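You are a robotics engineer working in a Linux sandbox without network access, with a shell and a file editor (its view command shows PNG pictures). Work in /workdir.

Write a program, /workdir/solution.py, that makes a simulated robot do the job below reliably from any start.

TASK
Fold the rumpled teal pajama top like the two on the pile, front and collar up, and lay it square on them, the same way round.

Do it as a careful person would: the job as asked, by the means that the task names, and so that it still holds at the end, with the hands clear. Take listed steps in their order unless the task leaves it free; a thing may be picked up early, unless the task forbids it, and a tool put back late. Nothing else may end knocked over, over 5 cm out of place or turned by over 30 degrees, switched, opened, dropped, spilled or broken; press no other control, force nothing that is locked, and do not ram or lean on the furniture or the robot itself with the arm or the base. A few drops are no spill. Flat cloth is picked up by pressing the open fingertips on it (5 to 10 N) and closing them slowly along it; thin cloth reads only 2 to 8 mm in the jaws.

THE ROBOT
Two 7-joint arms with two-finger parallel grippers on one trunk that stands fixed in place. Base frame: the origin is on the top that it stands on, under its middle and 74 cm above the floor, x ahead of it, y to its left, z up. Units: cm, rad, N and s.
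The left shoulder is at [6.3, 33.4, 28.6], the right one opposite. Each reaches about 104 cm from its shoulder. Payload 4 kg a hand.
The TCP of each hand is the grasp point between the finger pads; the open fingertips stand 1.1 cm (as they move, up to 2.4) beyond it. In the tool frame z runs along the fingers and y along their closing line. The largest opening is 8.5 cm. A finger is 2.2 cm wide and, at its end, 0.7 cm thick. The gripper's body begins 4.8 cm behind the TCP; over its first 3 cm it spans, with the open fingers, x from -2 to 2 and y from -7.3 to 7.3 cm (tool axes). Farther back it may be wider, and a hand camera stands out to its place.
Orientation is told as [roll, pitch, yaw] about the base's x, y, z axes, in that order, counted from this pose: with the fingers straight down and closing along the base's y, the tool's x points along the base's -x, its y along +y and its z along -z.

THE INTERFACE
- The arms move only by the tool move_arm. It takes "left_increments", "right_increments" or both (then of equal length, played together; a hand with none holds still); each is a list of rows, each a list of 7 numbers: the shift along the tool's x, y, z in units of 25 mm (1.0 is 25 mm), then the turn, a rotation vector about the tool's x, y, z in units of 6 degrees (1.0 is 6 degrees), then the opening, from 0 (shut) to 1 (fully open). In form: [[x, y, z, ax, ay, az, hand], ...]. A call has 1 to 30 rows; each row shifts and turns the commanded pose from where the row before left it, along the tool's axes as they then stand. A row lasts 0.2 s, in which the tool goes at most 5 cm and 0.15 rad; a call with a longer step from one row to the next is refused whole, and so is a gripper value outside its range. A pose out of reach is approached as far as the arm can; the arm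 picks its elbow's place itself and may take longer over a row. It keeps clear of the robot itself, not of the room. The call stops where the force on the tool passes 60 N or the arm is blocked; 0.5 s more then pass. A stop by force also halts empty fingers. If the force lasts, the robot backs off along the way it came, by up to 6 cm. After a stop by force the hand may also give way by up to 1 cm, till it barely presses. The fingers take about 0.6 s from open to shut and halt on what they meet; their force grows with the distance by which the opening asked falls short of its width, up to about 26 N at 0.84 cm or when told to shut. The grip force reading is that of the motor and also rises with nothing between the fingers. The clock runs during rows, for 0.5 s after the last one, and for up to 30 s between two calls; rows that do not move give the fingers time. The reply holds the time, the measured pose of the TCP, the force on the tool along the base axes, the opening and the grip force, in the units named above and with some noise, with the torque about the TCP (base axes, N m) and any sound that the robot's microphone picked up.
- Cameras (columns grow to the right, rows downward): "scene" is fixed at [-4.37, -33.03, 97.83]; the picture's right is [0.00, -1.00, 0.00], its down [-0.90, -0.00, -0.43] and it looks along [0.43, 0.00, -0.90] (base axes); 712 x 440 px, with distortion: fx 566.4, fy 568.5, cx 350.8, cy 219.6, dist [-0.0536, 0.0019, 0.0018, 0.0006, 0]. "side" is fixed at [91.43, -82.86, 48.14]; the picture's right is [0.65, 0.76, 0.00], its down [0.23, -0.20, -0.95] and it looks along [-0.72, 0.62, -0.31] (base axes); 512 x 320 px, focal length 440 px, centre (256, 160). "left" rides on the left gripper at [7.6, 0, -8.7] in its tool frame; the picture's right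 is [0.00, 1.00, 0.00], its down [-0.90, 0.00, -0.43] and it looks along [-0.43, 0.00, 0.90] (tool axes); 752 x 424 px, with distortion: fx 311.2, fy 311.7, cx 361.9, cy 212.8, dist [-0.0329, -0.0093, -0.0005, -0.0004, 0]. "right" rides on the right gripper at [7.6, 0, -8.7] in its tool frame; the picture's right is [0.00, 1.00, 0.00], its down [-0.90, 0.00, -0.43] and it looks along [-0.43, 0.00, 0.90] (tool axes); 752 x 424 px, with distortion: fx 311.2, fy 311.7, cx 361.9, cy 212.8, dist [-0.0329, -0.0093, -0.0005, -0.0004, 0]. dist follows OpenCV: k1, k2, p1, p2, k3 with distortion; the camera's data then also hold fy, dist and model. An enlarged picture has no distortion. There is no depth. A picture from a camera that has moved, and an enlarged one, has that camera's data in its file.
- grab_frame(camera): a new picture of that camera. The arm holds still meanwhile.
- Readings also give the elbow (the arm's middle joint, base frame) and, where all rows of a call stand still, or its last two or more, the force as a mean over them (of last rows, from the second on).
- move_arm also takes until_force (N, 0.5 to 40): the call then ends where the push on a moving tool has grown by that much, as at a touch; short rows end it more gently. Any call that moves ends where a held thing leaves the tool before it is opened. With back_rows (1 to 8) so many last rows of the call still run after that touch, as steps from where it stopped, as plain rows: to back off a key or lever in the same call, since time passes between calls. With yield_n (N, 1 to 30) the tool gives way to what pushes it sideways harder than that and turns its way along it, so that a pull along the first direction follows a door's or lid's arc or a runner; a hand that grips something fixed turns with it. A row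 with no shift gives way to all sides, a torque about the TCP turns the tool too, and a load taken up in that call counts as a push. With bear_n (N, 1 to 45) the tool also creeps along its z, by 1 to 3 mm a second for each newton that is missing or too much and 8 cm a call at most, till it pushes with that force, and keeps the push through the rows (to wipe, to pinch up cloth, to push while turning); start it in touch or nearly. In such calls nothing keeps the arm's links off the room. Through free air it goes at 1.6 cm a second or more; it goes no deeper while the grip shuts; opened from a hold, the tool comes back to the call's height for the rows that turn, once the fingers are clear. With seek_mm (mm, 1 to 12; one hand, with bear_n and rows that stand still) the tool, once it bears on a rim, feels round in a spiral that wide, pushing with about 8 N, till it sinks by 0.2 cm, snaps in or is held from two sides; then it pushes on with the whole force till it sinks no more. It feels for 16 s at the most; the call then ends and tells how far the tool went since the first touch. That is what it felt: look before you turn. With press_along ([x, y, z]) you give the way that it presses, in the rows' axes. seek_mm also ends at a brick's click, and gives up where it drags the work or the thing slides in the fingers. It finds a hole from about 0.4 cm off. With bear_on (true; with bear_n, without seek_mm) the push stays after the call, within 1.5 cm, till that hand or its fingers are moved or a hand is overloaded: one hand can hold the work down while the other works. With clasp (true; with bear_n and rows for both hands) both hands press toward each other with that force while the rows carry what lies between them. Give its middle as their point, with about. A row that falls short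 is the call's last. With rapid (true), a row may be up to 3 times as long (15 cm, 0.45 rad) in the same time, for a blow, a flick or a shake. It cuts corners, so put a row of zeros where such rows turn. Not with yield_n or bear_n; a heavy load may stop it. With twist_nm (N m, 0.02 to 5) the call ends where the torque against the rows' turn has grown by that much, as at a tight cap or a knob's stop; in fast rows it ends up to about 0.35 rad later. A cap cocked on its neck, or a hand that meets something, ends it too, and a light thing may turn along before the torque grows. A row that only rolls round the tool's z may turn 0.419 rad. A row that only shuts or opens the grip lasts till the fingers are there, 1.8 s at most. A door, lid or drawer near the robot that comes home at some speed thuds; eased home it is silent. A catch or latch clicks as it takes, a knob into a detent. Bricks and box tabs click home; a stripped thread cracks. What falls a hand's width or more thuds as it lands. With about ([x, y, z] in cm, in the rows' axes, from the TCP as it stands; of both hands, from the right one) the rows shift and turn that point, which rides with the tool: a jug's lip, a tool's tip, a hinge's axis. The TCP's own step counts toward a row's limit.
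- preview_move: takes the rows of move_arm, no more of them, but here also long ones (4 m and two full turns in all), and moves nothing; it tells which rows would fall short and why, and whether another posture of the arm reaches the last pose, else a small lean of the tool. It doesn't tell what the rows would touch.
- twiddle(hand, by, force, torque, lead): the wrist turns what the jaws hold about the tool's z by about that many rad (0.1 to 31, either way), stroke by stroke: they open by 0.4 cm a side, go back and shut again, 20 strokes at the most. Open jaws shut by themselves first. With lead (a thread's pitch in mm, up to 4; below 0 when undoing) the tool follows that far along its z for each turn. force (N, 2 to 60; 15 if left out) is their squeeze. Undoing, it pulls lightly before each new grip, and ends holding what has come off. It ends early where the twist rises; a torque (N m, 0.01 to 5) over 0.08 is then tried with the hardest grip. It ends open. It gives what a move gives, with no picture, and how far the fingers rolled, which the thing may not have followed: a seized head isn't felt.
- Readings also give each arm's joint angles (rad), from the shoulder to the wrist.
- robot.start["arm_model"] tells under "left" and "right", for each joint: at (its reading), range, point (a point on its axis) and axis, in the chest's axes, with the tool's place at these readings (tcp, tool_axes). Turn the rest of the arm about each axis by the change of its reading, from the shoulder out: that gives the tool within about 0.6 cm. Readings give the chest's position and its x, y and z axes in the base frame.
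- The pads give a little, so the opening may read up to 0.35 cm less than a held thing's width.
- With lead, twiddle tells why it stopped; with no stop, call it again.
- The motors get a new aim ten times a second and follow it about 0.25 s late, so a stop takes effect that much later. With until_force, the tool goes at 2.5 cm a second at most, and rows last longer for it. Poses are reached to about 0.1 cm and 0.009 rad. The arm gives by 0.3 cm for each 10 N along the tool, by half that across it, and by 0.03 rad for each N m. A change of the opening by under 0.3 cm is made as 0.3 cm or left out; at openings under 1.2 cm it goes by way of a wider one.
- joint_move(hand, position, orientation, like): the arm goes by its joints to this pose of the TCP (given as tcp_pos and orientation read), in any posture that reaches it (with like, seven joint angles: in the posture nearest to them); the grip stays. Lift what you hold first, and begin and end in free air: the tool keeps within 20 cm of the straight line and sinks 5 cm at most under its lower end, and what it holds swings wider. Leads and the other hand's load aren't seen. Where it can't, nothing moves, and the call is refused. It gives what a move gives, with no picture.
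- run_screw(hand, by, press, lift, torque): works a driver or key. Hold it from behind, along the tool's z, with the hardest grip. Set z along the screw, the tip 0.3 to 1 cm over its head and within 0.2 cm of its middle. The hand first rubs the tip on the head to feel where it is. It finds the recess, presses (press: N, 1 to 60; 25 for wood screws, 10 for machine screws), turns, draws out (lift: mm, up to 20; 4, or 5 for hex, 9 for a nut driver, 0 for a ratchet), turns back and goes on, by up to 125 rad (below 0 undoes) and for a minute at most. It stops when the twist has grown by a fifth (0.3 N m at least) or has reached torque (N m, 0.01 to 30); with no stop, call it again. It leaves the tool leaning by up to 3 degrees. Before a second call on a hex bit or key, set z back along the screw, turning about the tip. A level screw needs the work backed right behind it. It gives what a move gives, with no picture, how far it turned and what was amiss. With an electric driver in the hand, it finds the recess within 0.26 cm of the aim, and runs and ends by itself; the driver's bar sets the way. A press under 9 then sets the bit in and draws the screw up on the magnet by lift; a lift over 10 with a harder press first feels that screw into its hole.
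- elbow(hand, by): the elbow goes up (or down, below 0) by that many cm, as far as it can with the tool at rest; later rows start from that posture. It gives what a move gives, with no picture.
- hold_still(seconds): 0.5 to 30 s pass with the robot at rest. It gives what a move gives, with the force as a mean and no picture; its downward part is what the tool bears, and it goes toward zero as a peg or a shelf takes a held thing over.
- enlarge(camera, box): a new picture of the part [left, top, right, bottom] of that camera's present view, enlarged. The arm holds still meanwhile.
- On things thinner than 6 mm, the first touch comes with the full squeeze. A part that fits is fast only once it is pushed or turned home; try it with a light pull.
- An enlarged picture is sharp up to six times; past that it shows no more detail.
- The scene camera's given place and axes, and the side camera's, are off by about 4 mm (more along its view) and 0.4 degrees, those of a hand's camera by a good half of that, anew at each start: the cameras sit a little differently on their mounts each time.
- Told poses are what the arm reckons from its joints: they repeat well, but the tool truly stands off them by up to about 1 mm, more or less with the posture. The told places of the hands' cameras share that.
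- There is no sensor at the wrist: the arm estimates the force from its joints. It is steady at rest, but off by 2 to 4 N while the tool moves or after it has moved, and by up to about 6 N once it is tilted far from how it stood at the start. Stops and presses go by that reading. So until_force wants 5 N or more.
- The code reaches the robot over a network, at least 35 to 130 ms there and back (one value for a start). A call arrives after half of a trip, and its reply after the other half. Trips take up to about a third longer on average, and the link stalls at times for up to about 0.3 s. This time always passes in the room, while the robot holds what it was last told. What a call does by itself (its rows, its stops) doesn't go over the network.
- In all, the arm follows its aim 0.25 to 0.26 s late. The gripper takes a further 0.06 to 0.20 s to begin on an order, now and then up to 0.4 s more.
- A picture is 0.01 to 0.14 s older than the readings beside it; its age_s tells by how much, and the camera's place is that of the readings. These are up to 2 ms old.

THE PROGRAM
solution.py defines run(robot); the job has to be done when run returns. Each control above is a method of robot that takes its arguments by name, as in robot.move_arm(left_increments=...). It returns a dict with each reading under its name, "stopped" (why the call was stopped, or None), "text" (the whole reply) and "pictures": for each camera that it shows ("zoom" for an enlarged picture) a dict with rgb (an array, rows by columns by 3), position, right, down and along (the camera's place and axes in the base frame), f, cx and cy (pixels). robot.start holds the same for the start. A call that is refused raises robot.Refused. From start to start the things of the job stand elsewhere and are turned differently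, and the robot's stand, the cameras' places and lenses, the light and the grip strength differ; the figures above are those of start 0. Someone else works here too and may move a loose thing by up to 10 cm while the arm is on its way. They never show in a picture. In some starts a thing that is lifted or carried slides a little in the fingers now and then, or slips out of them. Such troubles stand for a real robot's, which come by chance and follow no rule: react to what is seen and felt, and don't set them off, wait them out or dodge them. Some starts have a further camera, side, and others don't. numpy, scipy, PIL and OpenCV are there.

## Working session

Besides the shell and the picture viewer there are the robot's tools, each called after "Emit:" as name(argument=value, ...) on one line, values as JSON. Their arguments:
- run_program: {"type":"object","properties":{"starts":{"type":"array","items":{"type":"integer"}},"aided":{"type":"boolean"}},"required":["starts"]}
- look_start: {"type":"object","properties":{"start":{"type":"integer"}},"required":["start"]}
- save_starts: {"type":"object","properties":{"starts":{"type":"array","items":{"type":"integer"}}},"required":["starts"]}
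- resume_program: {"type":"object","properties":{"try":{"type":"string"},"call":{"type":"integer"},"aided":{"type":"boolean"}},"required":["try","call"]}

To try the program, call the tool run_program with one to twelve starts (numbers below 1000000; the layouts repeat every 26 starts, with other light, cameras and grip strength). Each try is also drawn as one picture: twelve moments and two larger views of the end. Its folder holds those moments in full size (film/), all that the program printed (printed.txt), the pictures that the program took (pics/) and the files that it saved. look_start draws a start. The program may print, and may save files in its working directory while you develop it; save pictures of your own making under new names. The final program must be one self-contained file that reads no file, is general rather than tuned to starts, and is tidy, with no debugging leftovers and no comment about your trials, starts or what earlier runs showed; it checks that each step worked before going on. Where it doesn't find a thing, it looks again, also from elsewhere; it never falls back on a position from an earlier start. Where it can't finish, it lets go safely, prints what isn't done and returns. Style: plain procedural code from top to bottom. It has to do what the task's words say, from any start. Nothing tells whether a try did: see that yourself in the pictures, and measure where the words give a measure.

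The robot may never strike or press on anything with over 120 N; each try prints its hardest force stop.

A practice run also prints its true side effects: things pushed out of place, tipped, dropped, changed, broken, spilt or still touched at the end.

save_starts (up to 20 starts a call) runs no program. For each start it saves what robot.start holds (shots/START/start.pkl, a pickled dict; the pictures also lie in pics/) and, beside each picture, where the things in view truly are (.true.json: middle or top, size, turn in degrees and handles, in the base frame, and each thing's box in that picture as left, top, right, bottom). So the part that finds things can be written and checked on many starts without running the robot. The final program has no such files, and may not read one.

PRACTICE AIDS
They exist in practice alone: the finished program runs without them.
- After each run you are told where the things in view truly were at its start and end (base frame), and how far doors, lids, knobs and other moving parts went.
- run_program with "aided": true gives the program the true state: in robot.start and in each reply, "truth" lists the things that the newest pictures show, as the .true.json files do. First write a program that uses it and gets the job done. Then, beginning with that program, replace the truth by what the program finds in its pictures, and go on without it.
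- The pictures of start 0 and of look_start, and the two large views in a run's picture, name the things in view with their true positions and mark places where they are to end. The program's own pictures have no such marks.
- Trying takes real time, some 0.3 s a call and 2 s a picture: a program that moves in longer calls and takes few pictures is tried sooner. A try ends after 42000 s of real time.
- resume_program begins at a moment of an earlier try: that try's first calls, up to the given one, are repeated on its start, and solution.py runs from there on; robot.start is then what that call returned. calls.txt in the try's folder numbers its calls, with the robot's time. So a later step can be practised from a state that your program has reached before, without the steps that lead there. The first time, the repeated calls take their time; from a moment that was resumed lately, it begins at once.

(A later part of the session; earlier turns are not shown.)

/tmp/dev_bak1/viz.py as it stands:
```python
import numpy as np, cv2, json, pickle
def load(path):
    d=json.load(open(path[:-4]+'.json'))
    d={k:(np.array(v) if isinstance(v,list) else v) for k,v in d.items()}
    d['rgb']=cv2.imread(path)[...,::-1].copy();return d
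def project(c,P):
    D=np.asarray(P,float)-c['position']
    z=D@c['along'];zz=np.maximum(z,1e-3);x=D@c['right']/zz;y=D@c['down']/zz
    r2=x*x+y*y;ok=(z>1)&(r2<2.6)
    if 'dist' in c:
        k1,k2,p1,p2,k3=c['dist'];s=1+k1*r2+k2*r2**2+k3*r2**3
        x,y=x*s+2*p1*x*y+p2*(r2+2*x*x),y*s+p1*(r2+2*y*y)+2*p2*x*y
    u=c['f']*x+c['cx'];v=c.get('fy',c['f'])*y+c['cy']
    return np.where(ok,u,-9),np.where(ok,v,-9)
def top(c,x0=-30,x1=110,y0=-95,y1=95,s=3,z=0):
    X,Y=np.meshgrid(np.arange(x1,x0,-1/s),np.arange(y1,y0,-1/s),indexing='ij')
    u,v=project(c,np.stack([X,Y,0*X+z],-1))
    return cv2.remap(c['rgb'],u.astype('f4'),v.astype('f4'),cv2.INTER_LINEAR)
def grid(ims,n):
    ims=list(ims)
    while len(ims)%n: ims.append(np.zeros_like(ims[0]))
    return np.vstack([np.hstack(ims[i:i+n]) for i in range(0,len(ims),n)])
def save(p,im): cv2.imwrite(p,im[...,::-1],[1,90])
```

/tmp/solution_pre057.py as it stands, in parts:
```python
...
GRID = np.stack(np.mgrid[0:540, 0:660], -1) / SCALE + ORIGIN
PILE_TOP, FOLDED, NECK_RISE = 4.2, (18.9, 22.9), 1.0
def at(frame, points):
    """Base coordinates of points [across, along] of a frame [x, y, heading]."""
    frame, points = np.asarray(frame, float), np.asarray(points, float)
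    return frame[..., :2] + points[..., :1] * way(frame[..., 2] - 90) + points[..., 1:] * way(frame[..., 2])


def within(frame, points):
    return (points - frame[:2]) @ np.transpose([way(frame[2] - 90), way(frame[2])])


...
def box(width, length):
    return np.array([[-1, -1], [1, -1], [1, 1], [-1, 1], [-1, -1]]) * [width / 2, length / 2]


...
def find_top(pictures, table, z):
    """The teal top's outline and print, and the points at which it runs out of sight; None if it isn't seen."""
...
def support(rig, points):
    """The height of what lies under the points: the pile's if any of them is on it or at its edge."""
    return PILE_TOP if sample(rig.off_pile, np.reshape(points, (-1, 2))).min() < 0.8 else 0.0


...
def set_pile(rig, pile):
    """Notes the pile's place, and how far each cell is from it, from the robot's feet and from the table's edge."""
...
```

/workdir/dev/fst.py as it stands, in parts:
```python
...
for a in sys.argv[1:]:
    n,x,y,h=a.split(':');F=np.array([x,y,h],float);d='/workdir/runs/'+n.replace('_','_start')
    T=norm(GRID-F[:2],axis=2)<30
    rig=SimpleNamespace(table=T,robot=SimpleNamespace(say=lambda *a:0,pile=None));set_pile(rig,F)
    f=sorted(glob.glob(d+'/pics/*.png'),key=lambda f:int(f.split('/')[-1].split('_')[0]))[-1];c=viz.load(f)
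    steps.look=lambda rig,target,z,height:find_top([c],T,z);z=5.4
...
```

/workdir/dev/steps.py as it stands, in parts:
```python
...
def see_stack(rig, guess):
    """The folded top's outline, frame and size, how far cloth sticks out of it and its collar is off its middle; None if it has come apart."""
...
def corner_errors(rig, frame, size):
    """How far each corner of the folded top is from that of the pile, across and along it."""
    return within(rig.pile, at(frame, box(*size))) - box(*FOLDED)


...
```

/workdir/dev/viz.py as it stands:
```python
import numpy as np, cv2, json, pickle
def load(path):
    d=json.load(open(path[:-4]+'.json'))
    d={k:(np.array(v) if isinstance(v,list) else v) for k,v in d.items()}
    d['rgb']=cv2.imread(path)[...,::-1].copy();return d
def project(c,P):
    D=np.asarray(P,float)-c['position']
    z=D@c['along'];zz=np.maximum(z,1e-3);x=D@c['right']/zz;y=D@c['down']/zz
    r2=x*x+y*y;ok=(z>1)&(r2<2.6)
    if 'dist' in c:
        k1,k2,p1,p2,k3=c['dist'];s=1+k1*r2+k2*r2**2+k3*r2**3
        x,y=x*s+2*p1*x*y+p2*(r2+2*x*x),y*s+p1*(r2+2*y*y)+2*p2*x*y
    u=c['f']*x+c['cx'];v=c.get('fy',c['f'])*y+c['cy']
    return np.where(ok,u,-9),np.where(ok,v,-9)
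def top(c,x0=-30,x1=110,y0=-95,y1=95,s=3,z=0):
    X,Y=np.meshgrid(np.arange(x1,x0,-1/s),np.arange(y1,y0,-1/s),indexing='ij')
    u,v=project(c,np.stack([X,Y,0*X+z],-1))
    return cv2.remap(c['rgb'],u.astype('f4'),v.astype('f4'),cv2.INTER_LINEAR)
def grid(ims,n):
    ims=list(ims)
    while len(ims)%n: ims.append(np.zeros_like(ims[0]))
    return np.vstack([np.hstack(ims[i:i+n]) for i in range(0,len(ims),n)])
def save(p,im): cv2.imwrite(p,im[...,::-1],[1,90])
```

View /tmp/a.jpg

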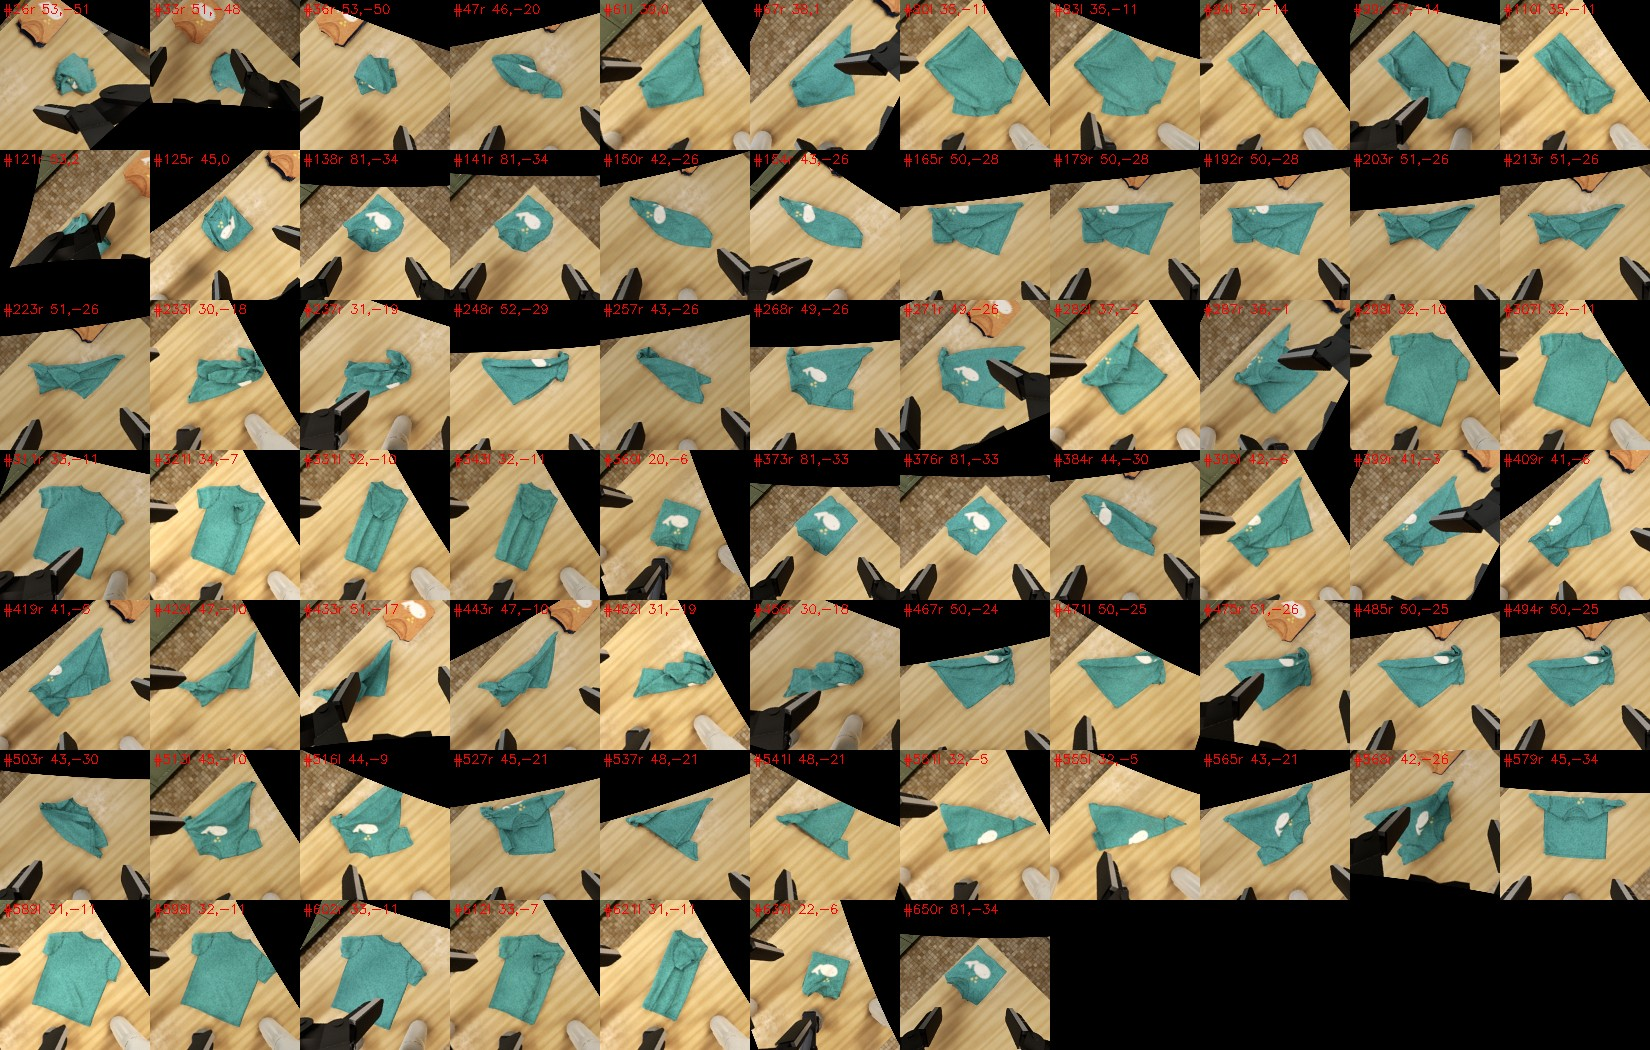

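```bash
cd /workdir/dev; cat > ust.py <<'E'
import sys,glob,pickle
import viz
from steps import *
import steps
np.set_printoptions(suppress=True,linewidth=200,precision=1)
# usage: ust.py run_start:x:y:h pic[:heading] ... : the stack fit in pictures of an unlogged run
ims=[]
for a in sys.argv[1:]:
    if '_' in a:
        n,x,y,h=a.split(':');F=np.array([x,y,h],float);d='/workdir/runs/'+n.replace('_','_start');T=np.ones(GRID.shape[:2],bool)
        rig=SimpleNamespace(table=T,robot=SimpleNamespace(say=lambda *a:0,pile=None));set_pile(rig,F);continue
    k,_,h=a.partition(':');f=sorted(glob.glob(d+'/pics/*.png'),key=lambda f:int(f.split('/')[-1].split('_')[0]))[-1] if k=='last' else glob.glob(d+'/pics/%03d_*.png'%int(k))[0];c=viz.load(f)
    t=find_top([c],T,2);steps.look=lambda rig,target,z,height:find_top([c],T,z);z=1.2+support(rig,t.middle);t=find_top([c],T,z)
    G=np.array([*t.middle,float(h or F[2])]);r=see_stack(rig,G.copy())
    print(a,r and 'frame %s size %s corner err %s out %.1f collar %.1f'%(r.frame,r.size,corner_errors(rig,r.frame,r.size)[:4].ravel(),r.sticking_out,r.collar))
    if r: G=r.frame
    W,H=400,(17 if r else 28);s=W/(2*H);B,A=np.meshgrid(H-np.arange(W)/s,-H+np.arange(W)/s,indexing='ij');P=at(G,np.stack([A,B],-1));u,v=viz.project(c,np.dstack([P,0*A+z]))
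    im=cv2.remap(c['rgb'],u.astype('f4'),v.astype('f4'),cv2.INTER_CUBIC);px=lambda Q:np.round((within(G,Q)*[1,-1]+H)*s).astype('i4')
    cv2.polylines(im,[px(at(F,box(*FOLDED)))],True,(255,0,0));cv2.putText(im,d.split('start')[1]+' '+a,(3,15),0,.5,(255,0,0),2)
    if r: cv2.polylines(im,[px(at(r.frame,box(*r.size)))],True,(0,0,255))
    else:
        for q in (-9.25,0,9.25): cv2.polylines(im,[px(at(G,[(q,-25),(q,25)]))],False,(0,0,255))
    ims.append(im)
viz.save('/tmp/a.jpg',viz.grid(ims,4))
E
python3 ust.py 057_133:80.7:-34.4:136 80:-140 110:-140 125:40 138 307:-15 343:-15 360:165 373 598:-15 621:-15 637:165 650
```

```text
80:-140 None
110:-140 None
125:40 frame [45.9 -0.5 42.5] size [19.2 22.6] corner err [ -1.   70.3 -21.   51.1   1.5  26.8  21.6  46.1] out 0.6 collar 2.5
138 frame [ 80.5 -34.1 131.4] size [19.  23.5] corner err [-0.9  0.9 -0.8 -0.6  1.  -0.1  1.   1.4] out 0.9 collar 2.2
307:-15 None
343:-15 None
360:165 frame [ 20.4  -6.8 161.2] size [19.1 23.1] corner err [-16.3  59.5 -17.9  67.6 -27.7  65.6 -26.1  57.5] out 0.5 collar 0.0
373 frame [ 80.6 -33.4 137. ] size [18.8 23.4] corner err [1.  0.3 0.8 0.7 0.4 1.1 0.6 0.8] out 1.3 collar 0.8
598:-15 None
621:-15 None
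637:165 frame [ 22.2  -6.7 163.8] size [18.9 20.8] corner err [-14.7  59.1 -16.9  67.9 -26.6  63.5 -24.5  54.7] out 1.5 collar 2.0
650 frame [ 81.  -34.2 137.3] size [19.1 22. ] corner err [ 0.6  0.2  0.7  0.6  0.2 -0.3  0.1 -0.8] out 0.8 collar 2.2
```

View /tmp/a.jpg

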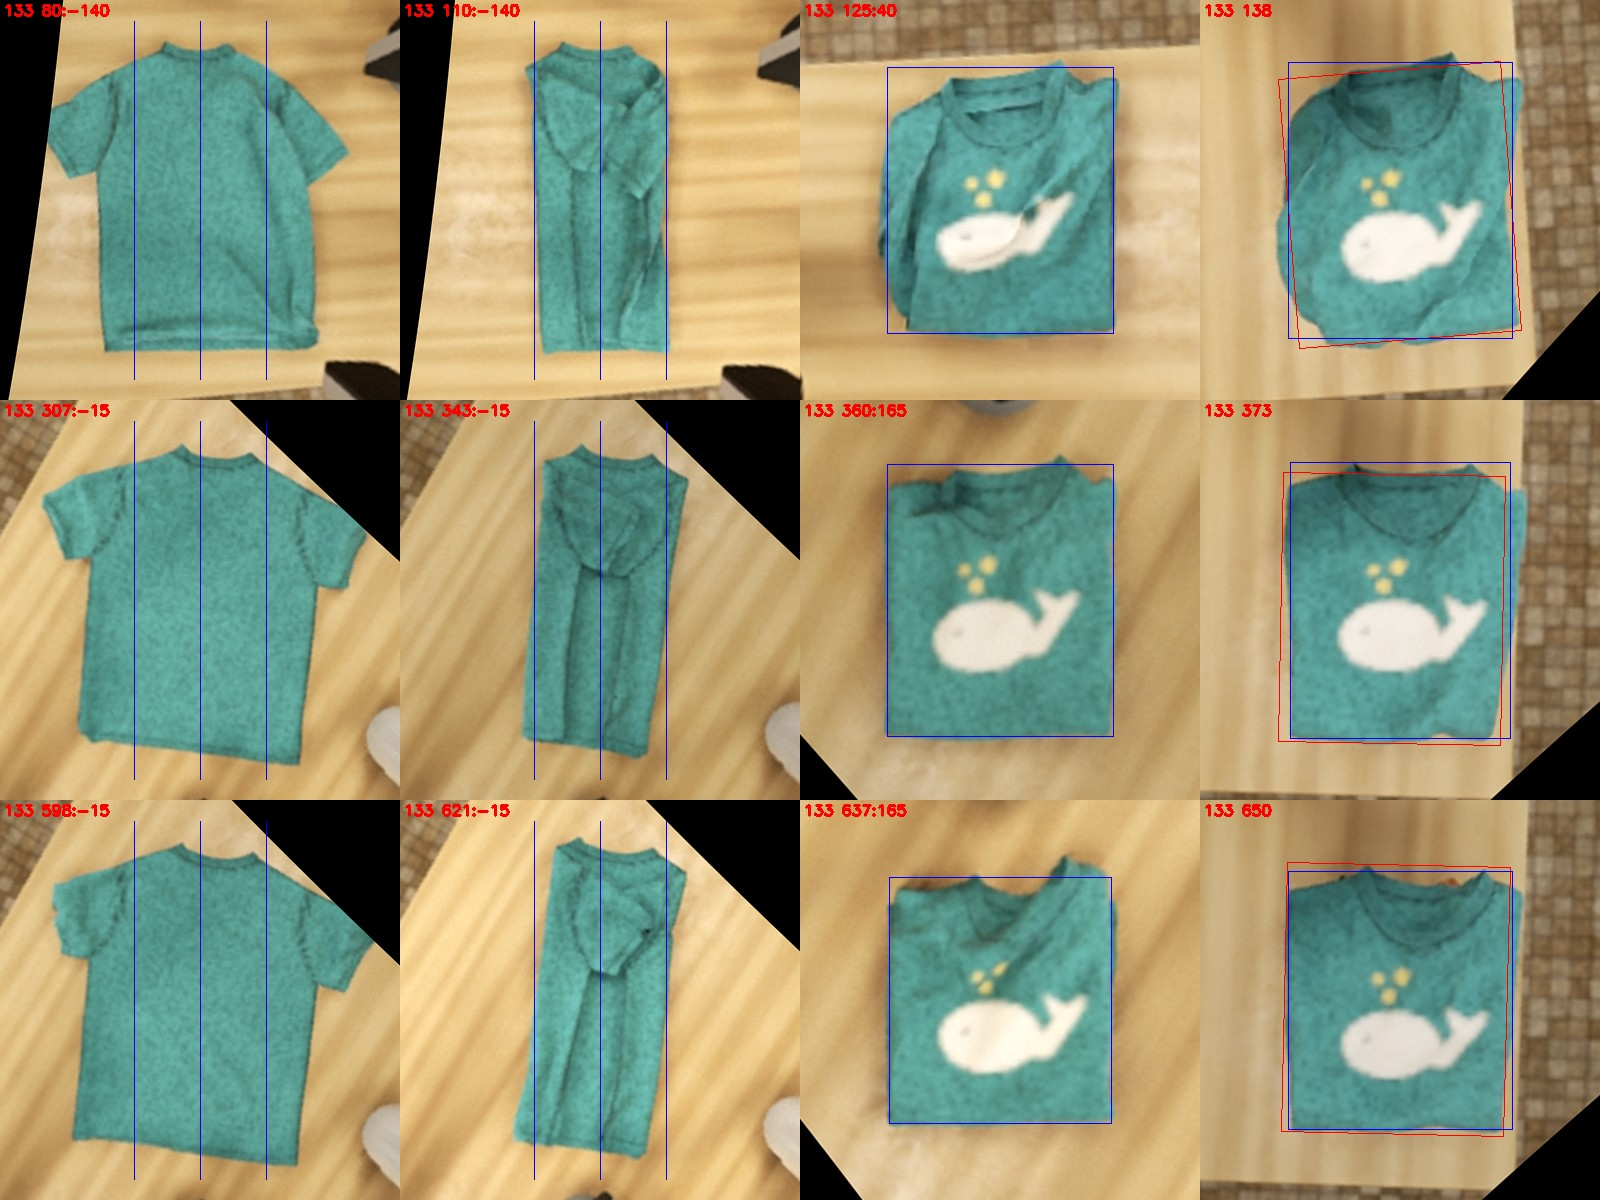

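Emit:
run_program(starts=[132,144,135,136,140,145,153,154,155,141])

```text
start 132: the program ran to its end; ended at 4054 s after 1158 calls; force stops 0; side effects: pajama top on the floor; pajama pile was pushed out of place; picture: runs/058_start132/film.png
truly, at the start (base frame, cm): teal pajama top middle [29.5, -18.0, 2.2], its own corners (two of the hem, then the upper outer ends) [[34.8, -19.8, 0.3], [28.8, -18.2, 0.2], [31.4, -11.3, 0.1], [24.8, -29.4, 0.2]], the middle of its top edge [23.8, -17.4, 0.2], 22% lying open; folded pajama top middle [45.3, 1.0, 3.1], turned 46.0 degrees; folded pajama top middle [44.7, 1.4, 1.0], turned 44.0 degrees
truly, at the end (base frame, cm): teal pajama top middle [55.2, 17.2, -72.4], its own corners (two of the hem, then the upper outer ends) [[73.8, 7.9, -73.5], [68.2, 26.1, -73.6], [52.9, 29.9, -73.9], [49.0, 4.6, -73.9]], the middle of its top edge [50.6, 15.6, -73.8], 39% lying open
Not done: the top could not be spread out, so it is not folded

start 144: the program ran to its end; ended at 3057 s after 875 calls; force stops 0; side effects: none; picture: runs/058_start144/film.png
truly, at the start (base frame, cm): teal pajama top middle [32.1, -13.3, 2.2], its own corners (two of the hem, then the upper outer ends) [[37.5, -14.4, 0.3], [31.4, -13.5, 0.2], [33.1, -6.3, 0.1], [28.9, -25.2, 0.2]], the middle of its top edge [26.3, -13.4, 0.2], 22% lying open; folded pajama top middle [52.4, 1.0, 3.1], turned 46.0 degrees; folded pajama top middle [51.8, 1.4, 1.0], turned 44.0 degrees
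truly, at the end (base frame, cm): teal pajama top middle [51.6, 0.9, 5.4], its own corners (two of the hem, then the upper outer ends) [[43.7, 4.5, 4.5], [47.2, 7.7, 4.7], [56.5, 8.8, 4.6], [44.9, 0.9, 5.4]], the middle of its top edge [41.6, 7.9, 4.3], 29% lying open; folded pajama top middle [51.0, 1.4, 3.1], turned 50.0 degrees; folded pajama top middle [50.2, 1.7, 1.0], turned 49.0 degrees
The top lies folded on the pile.

start 135: the program ran to its end; ended at 506 s after 179 calls; force stops 0; side effects: none; picture: runs/058_start135/film.png
truly, at the start (base frame, cm): teal pajama top middle [38.1, -29.4, 2.2], its own corners (two of the hem, then the upper outer ends) [[42.5, -32.8, 0.3], [37.4, -29.3, 0.2], [42.0, -23.6, 0.1], [30.0, -38.7, 0.2]], the middle of its top edge [32.9, -27.0, 0.2], 22% lying open; folded pajama top middle [59.5, -6.1, 3.1], turned 46.0 degrees; folded pajama top middle [58.8, -5.7, 1.0], turned 44.0 degrees
truly, at the end (base frame, cm): teal pajama top middle [60.6, -7.2, 5.4], its own corners (two of the hem, then the upper outer ends) [[55.1, -3.6, 4.8], [57.5, -0.8, 4.8], [57.4, -0.2, 4.8], [58.4, -2.9, 4.8]], the middle of its top edge [51.6, 1.0, 4.9], 30% lying open; folded pajama top middle [59.5, -6.1, 3.1], turned 46.0 degrees; folded pajama top middle [58.8, -5.7, 1.0], turned 44.0 degrees
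The top lies folded on the pile.

start 136: the program ran to its end; ended at 483 s after 158 calls; force stops 0; side effects: none; picture: runs/058_start136/film.png
truly, at the start (base frame, cm): teal pajama top middle [20.0, 16.0, 2.2], its own corners (two of the hem, then the upper outer ends) [[16.4, 20.2, 0.3], [20.6, 15.7, 0.2], [14.8, 11.2, 0.1], [29.9, 23.2, 0.2]], the middle of its top edge [24.5, 12.5, 0.2], 22% lying open
truly, at the end (base frame, cm): teal pajama top middle [-11.8, 22.8, 5.3], its own corners (two of the hem, then the upper outer ends) [[-6.5, 18.5, 5.1], [-14.9, 16.0, 4.9], [-7.2, 18.3, 5.2], [-14.9, 17.1, 5.7]], the middle of its top edge [-12.3, 9.7, 4.2], 31% lying open; folded pajama top middle [-12.7, 21.4, 3.1], turned -179.0 degrees
The top lies folded on the pile.

start 140: the program ran to its end; ended at 575 s after 183 calls; force stops 0; side effects: none; picture: runs/058_start140/film.png
truly, at the start (base frame, cm): teal pajama top middle [26.8, -15.5, 2.2], its own corners (two of the hem, then the upper outer ends) [[27.7, -21.0, 0.3], [26.4, -15.0, 0.2], [33.7, -14.1, 0.1], [14.6, -16.6, 0.2]], the middle of its top edge [24.7, -10.1, 0.2], 22% lying open; folded pajama top middle [52.7, -21.4, 3.1], turned 1.0 degrees; folded pajama top middle [52.6, -20.6, 1.0], turned -1.0 degrees
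truly, at the end (base frame, cm): teal pajama top middle [52.2, -23.7, 5.3], its own corners (two of the hem, then the upper outer ends) [[50.4, -18.7, 4.9], [53.6, -18.9, 4.9], [49.5, -18.1, 4.9], [56.1, -18.0, 5.5]], the middle of its top edge [52.1, -10.7, 4.3], 32% lying open; folded pajama top middle [52.8, -21.9, 3.1], turned 0.0 degrees; folded pajama top middle [52.6, -20.7, 1.0], turned -1.0 degrees
The top lies folded on the pile.

start 145: the program ran to its end; ended at 414 s after 136 calls; force stops 0; side effects: none; picture: runs/058_start145/film.png
truly, at the start (base frame, cm): teal pajama top middle [60.5, 52.9, 2.2], its own corners (two of the hem, then the upper outer ends) [[61.6, 58.3, 0.3], [60.7, 52.2, 0.2], [53.6, 53.9, 0.1], [72.4, 49.6, 0.2]], the middle of its top edge [60.6, 47.1, 0.2], 22% lying open; folded pajama top middle [37.9, 70.1, 3.1], turned 136.0 degrees; folded pajama top middle [37.5, 69.4, 1.0], turned 134.0 degrees
truly, at the end (base frame, cm): teal pajama top middle [38.0, 70.5, 5.4], its own corners (two of the hem, then the upper outer ends) [[36.6, 61.3, 5.0], [29.8, 68.2, 5.1], [34.4, 72.8, 5.3], [36.8, 67.5, 5.2]], the middle of its top edge [28.8, 64.2, 4.3], 29% lying open; folded pajama top middle [37.9, 70.1, 3.1], turned 136.0 degrees; folded pajama top middle [37.5, 69.4, 1.0], turned 134.0 degrees
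The top lies folded on the pile.

start 153: the program ran to its end; ended at 574 s after 187 calls; force stops 0; side effects: none; picture: runs/058_start153/film.png
truly, at the start (base frame, cm): teal pajama top middle [43.5, 2.9, 2.2], its own corners (two of the hem, then the upper outer ends) [[47.9, 6.3, 0.3], [43.2, 2.2, 0.2], [38.9, 8.1, 0.1], [50.5, -7.3, 0.2]], the middle of its top edge [39.9, -1.6, 0.2], 22% lying open; folded pajama top middle [46.4, 27.7, 3.1], turned 91.0 degrees; folded pajama top middle [45.6, 27.6, 1.0], turned 89.0 degrees
truly, at the end (base frame, cm): teal pajama top middle [47.6, 27.9, 5.5], its own corners (two of the hem, then the upper outer ends) [[40.9, 23.3, 4.9], [41.3, 32.5, 5.7], [46.0, 32.5, 4.9], [42.1, 30.3, 5.9]], the middle of its top edge [36.4, 29.4, 4.3], 29% lying open; folded pajama top middle [46.4, 27.7, 3.1], turned 91.0 degrees; folded pajama top middle [45.6, 27.6, 1.0], turned 89.0 degrees
The top lies folded on the pile.

start 154: the program ran to its end; ended at 670 s after 198 calls; force stops 0; side effects: none; picture: runs/058_start154/film.png
truly, at the start (base frame, cm): teal pajama top middle [23.6, -2.2, 2.2], its own corners (two of the hem, then the upper outer ends) [[28.6, 0.3, 0.3], [23.2, -2.8, 0.2], [20.1, 3.9, 0.1], [28.4, -13.5, 0.2]], the middle of its top edge [19.1, -5.9, 0.2], 22% lying open; folded pajama top middle [26.4, 27.7, 3.1], turned 91.0 degrees; folded pajama top middle [25.6, 27.6, 1.0], turned 89.0 degrees
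truly, at the end (base frame, cm): teal pajama top middle [27.3, 27.6, 5.4], its own corners (two of the hem, then the upper outer ends) [[19.3, 25.1, 5.3], [20.4, 30.7, 4.6], [25.1, 34.1, 5.1], [23.1, 19.7, 5.7]], the middle of its top edge [15.4, 27.8, 4.3], 28% lying open; folded pajama top middle [26.4, 27.7, 3.1], turned 91.0 degrees; folded pajama top middle [25.6, 27.6, 1.0], turned 89.0 degrees
The top lies folded on the pile.

start 155: the program ran to its end; ended at 426 s after 133 calls; force stops 0; side effects: none; picture: runs/058_start155/film.png
truly, at the start (base frame, cm): teal pajama top middle [44.4, 25.9, 2.2], its own corners (two of the hem, then the upper outer ends) [[45.2, 31.4, 0.3], [44.7, 25.2, 0.2], [37.5, 26.5, 0.1], [56.5, 23.3, 0.2]], the middle of its top edge [44.9, 20.1, 0.2], 22% lying open; folded pajama top middle [27.3, 45.3, 3.1], turned 136.0 degrees; folded pajama top middle [26.9, 44.7, 1.0], turned 134.0 degrees
truly, at the end (base frame, cm): teal pajama top middle [28.1, 46.4, 5.6], its own corners (two of the hem, then the upper outer ends) [[25.1, 40.9, 4.8], [22.6, 44.1, 5.1], [24.3, 53.1, 6.3], [30.4, 43.5, 4.7]], the middle of its top edge [17.7, 38.1, 4.2], 31% lying open; folded pajama top middle [27.2, 45.4, 3.1], turned 136.0 degrees; folded pajama top middle [26.9, 44.7, 1.0], turned 134.0 degrees
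The top lies folded on the pile.

start 141: the program ran to its end; ended at 546 s after 180 calls; force stops 0; side effects: none; picture: runs/058_start141/film.png
truly, at the start (base frame, cm): teal pajama top middle [59.5, -43.7, 2.2], its own corners (two of the hem, then the upper outer ends) [[65.0, -43.4, 0.3], [58.9, -44.1, 0.2], [58.7, -36.7, 0.1], [59.3, -56.0, 0.2]], the middle of its top edge [53.9, -45.2, 0.2], 22% lying open
truly, at the end (base frame, cm): teal pajama top middle [85.9, -31.7, 5.2], its own corners (two of the hem, then the upper outer ends) [[78.6, -30.0, 5.1], [84.0, -23.8, 5.0], [79.8, -31.3, 5.5], [85.9, -24.9, 5.6]], the middle of its top edge [77.1, -23.1, 4.3], 30% lying open; folded pajama top middle [84.2, -30.9, 3.1], turned 46.0 degrees; folded pajama top middle [83.6, -30.4, 1.0], turned 44.0 degrees
The top lies folded on the pile.
```

```bash
cd /workdir/dev; python3 fst.py 058_144:51.0:1.4:140 058_135:59.5:-6.1:136 058_136:-12.7:21.4:-89 058_140:52.8:-21.9:90 058_145:37.9:70.1:226 058_153:46.4:27.7:181 058_154:26.4:27.7:181 058_155:27.2:45.4:226 058_141:84.2:-30.9:136
```

```text
058_144 size [19.  22.6] corner err [ 0.4  0.1  0.5  0.9 -0.4  0.6 -0.5 -0.2] out 0.2 collar 0.0 turn 2.3 beyond pile edges [ 0.2  0.3  0.4 -0.2]
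058_135 size [19.  23.6] corner err [ 0.1 -1.1  0.1 -0.7 -0.3 -0.  -0.3 -0.4] out 0.8 collar 0.5 turn 1.0 beyond pile edges [0.6 0.2 0.5 1.3]
058_136 size [18.1 24.5] corner err [ 0.1 -0.8 -0.7 -0.2 -1.6  1.4 -0.7  0.8] out 0.8 collar 1.0 turn 2.0 beyond pile edges [-0.6  0.9  0.5  1.4]
058_140 size [19.2 24.4] corner err [-0.8 -0.8 -0.5 -1.1 -0.1  0.4 -0.5  0.7] out 0.3 collar -0.2 turn -0.8 beyond pile edges [0.1 0.8 0.7 1. ]
058_145 size [20.  21.1] corner err [-0.   1.3  1.   1.8  0.5  0.1 -0.6 -0.4] out 0.9 collar 2.2 turn 1.4 beyond pile edges [ 1.6  0.1  0.5 -0.9]
058_153 size [19.  22.3] corner err [-0.2 -0.1 -0.1  0.2 -0.3 -0.5 -0.4 -0.7] out 0.7 collar 1.2 turn 0.6 beyond pile edges [-0.   0.   0.6  0.7]
058_154 size [18.8 22.2] corner err [ 0.8  1.   0.6  2.3 -1.   1.5 -0.8  0.2] out 0.8 collar 1.2 turn 4.0 beyond pile edges [ 0.   0.5  0.8 -1.2]
058_155 size [20.5 22.9] corner err [-0.4  0.4  1.2  0.8  0.8  0.8 -0.8  0.5] out 1.1 collar 1.2 turn 1.0 beyond pile edges [ 1.6  0.3  1.7 -0.5]
058_141 size [18.8 23.8] corner err [ 0.8 -0.7  0.6 -0.8  0.7  0.1  0.8  0.2] out 0.2 collar 0.2 turn -0.2 beyond pile edges [ 0.8  0.3 -0.6  0.8]
```

View /tmp/a.jpg

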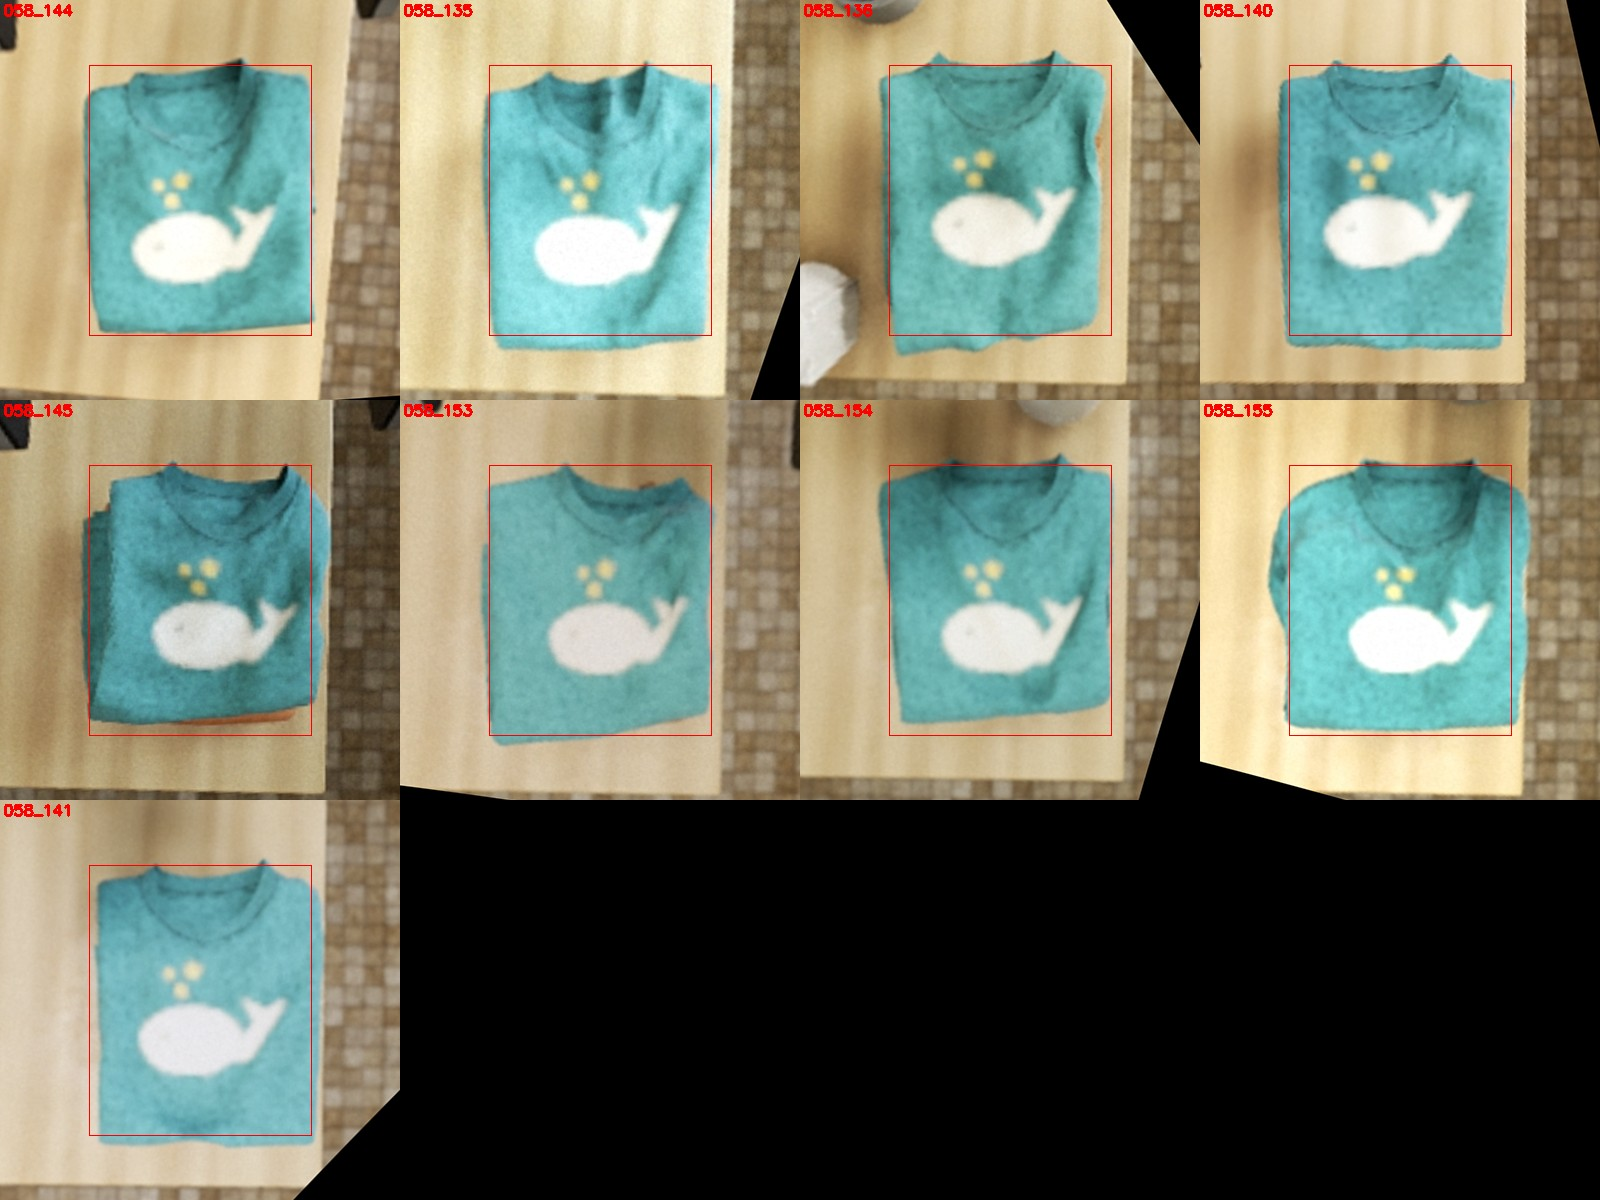

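```bash
cd /workdir/dev; cat useq.py; python3 useq.py 13 135 42 058_132
```

```text
import sys,glob,re
from viz import *
from steps import is_teal,largest
# usage: useq.py ncols size half run_start [first last] : the teal thing in each hand picture of an unlogged run
n=int(sys.argv[1]);W=int(sys.argv[2]);H=float(sys.argv[3]);d='/workdir/runs/'+sys.argv[4].replace('_','_start');ims=[]
lo,hi=(int(a) for a in (sys.argv[5:7] or (25,9999)))
for f in sorted(glob.glob(d+'/pics/*.png')):
    k=int(f.split('/')[-1].split('_')[0])
    if not lo<=k<=hi or 'scene' in f or 'side' in f: continue
    c=load(f);t=top(c,-60,120,-110,110,1);col=np.log(t.astype('f4')+4);m=largest(is_teal(col)&(col[...,1]>col[...,0]+.25))
    if m.sum()<20: continue
    i,j=np.argwhere(m).mean(0);mid=np.array([120-i,110-j]);s=W/(2*H)
    X,Y=np.meshgrid(mid[0]+H-np.arange(W)/s,mid[1]+H-np.arange(W)/s,indexing='ij');u,v=project(c,np.stack([X,Y,0*X+.4],-1))
    im=cv2.remap(c['rgb'],u.astype('f4'),v.astype('f4'),cv2.INTER_LINEAR);cv2.putText(im,'#%d%s %d,%d'%(k,f.split('_')[-1][0],*mid),(3,13),0,.42,(255,0,0),1);ims.append(im)
save('/tmp/a.jpg',grid(ims,n))
```

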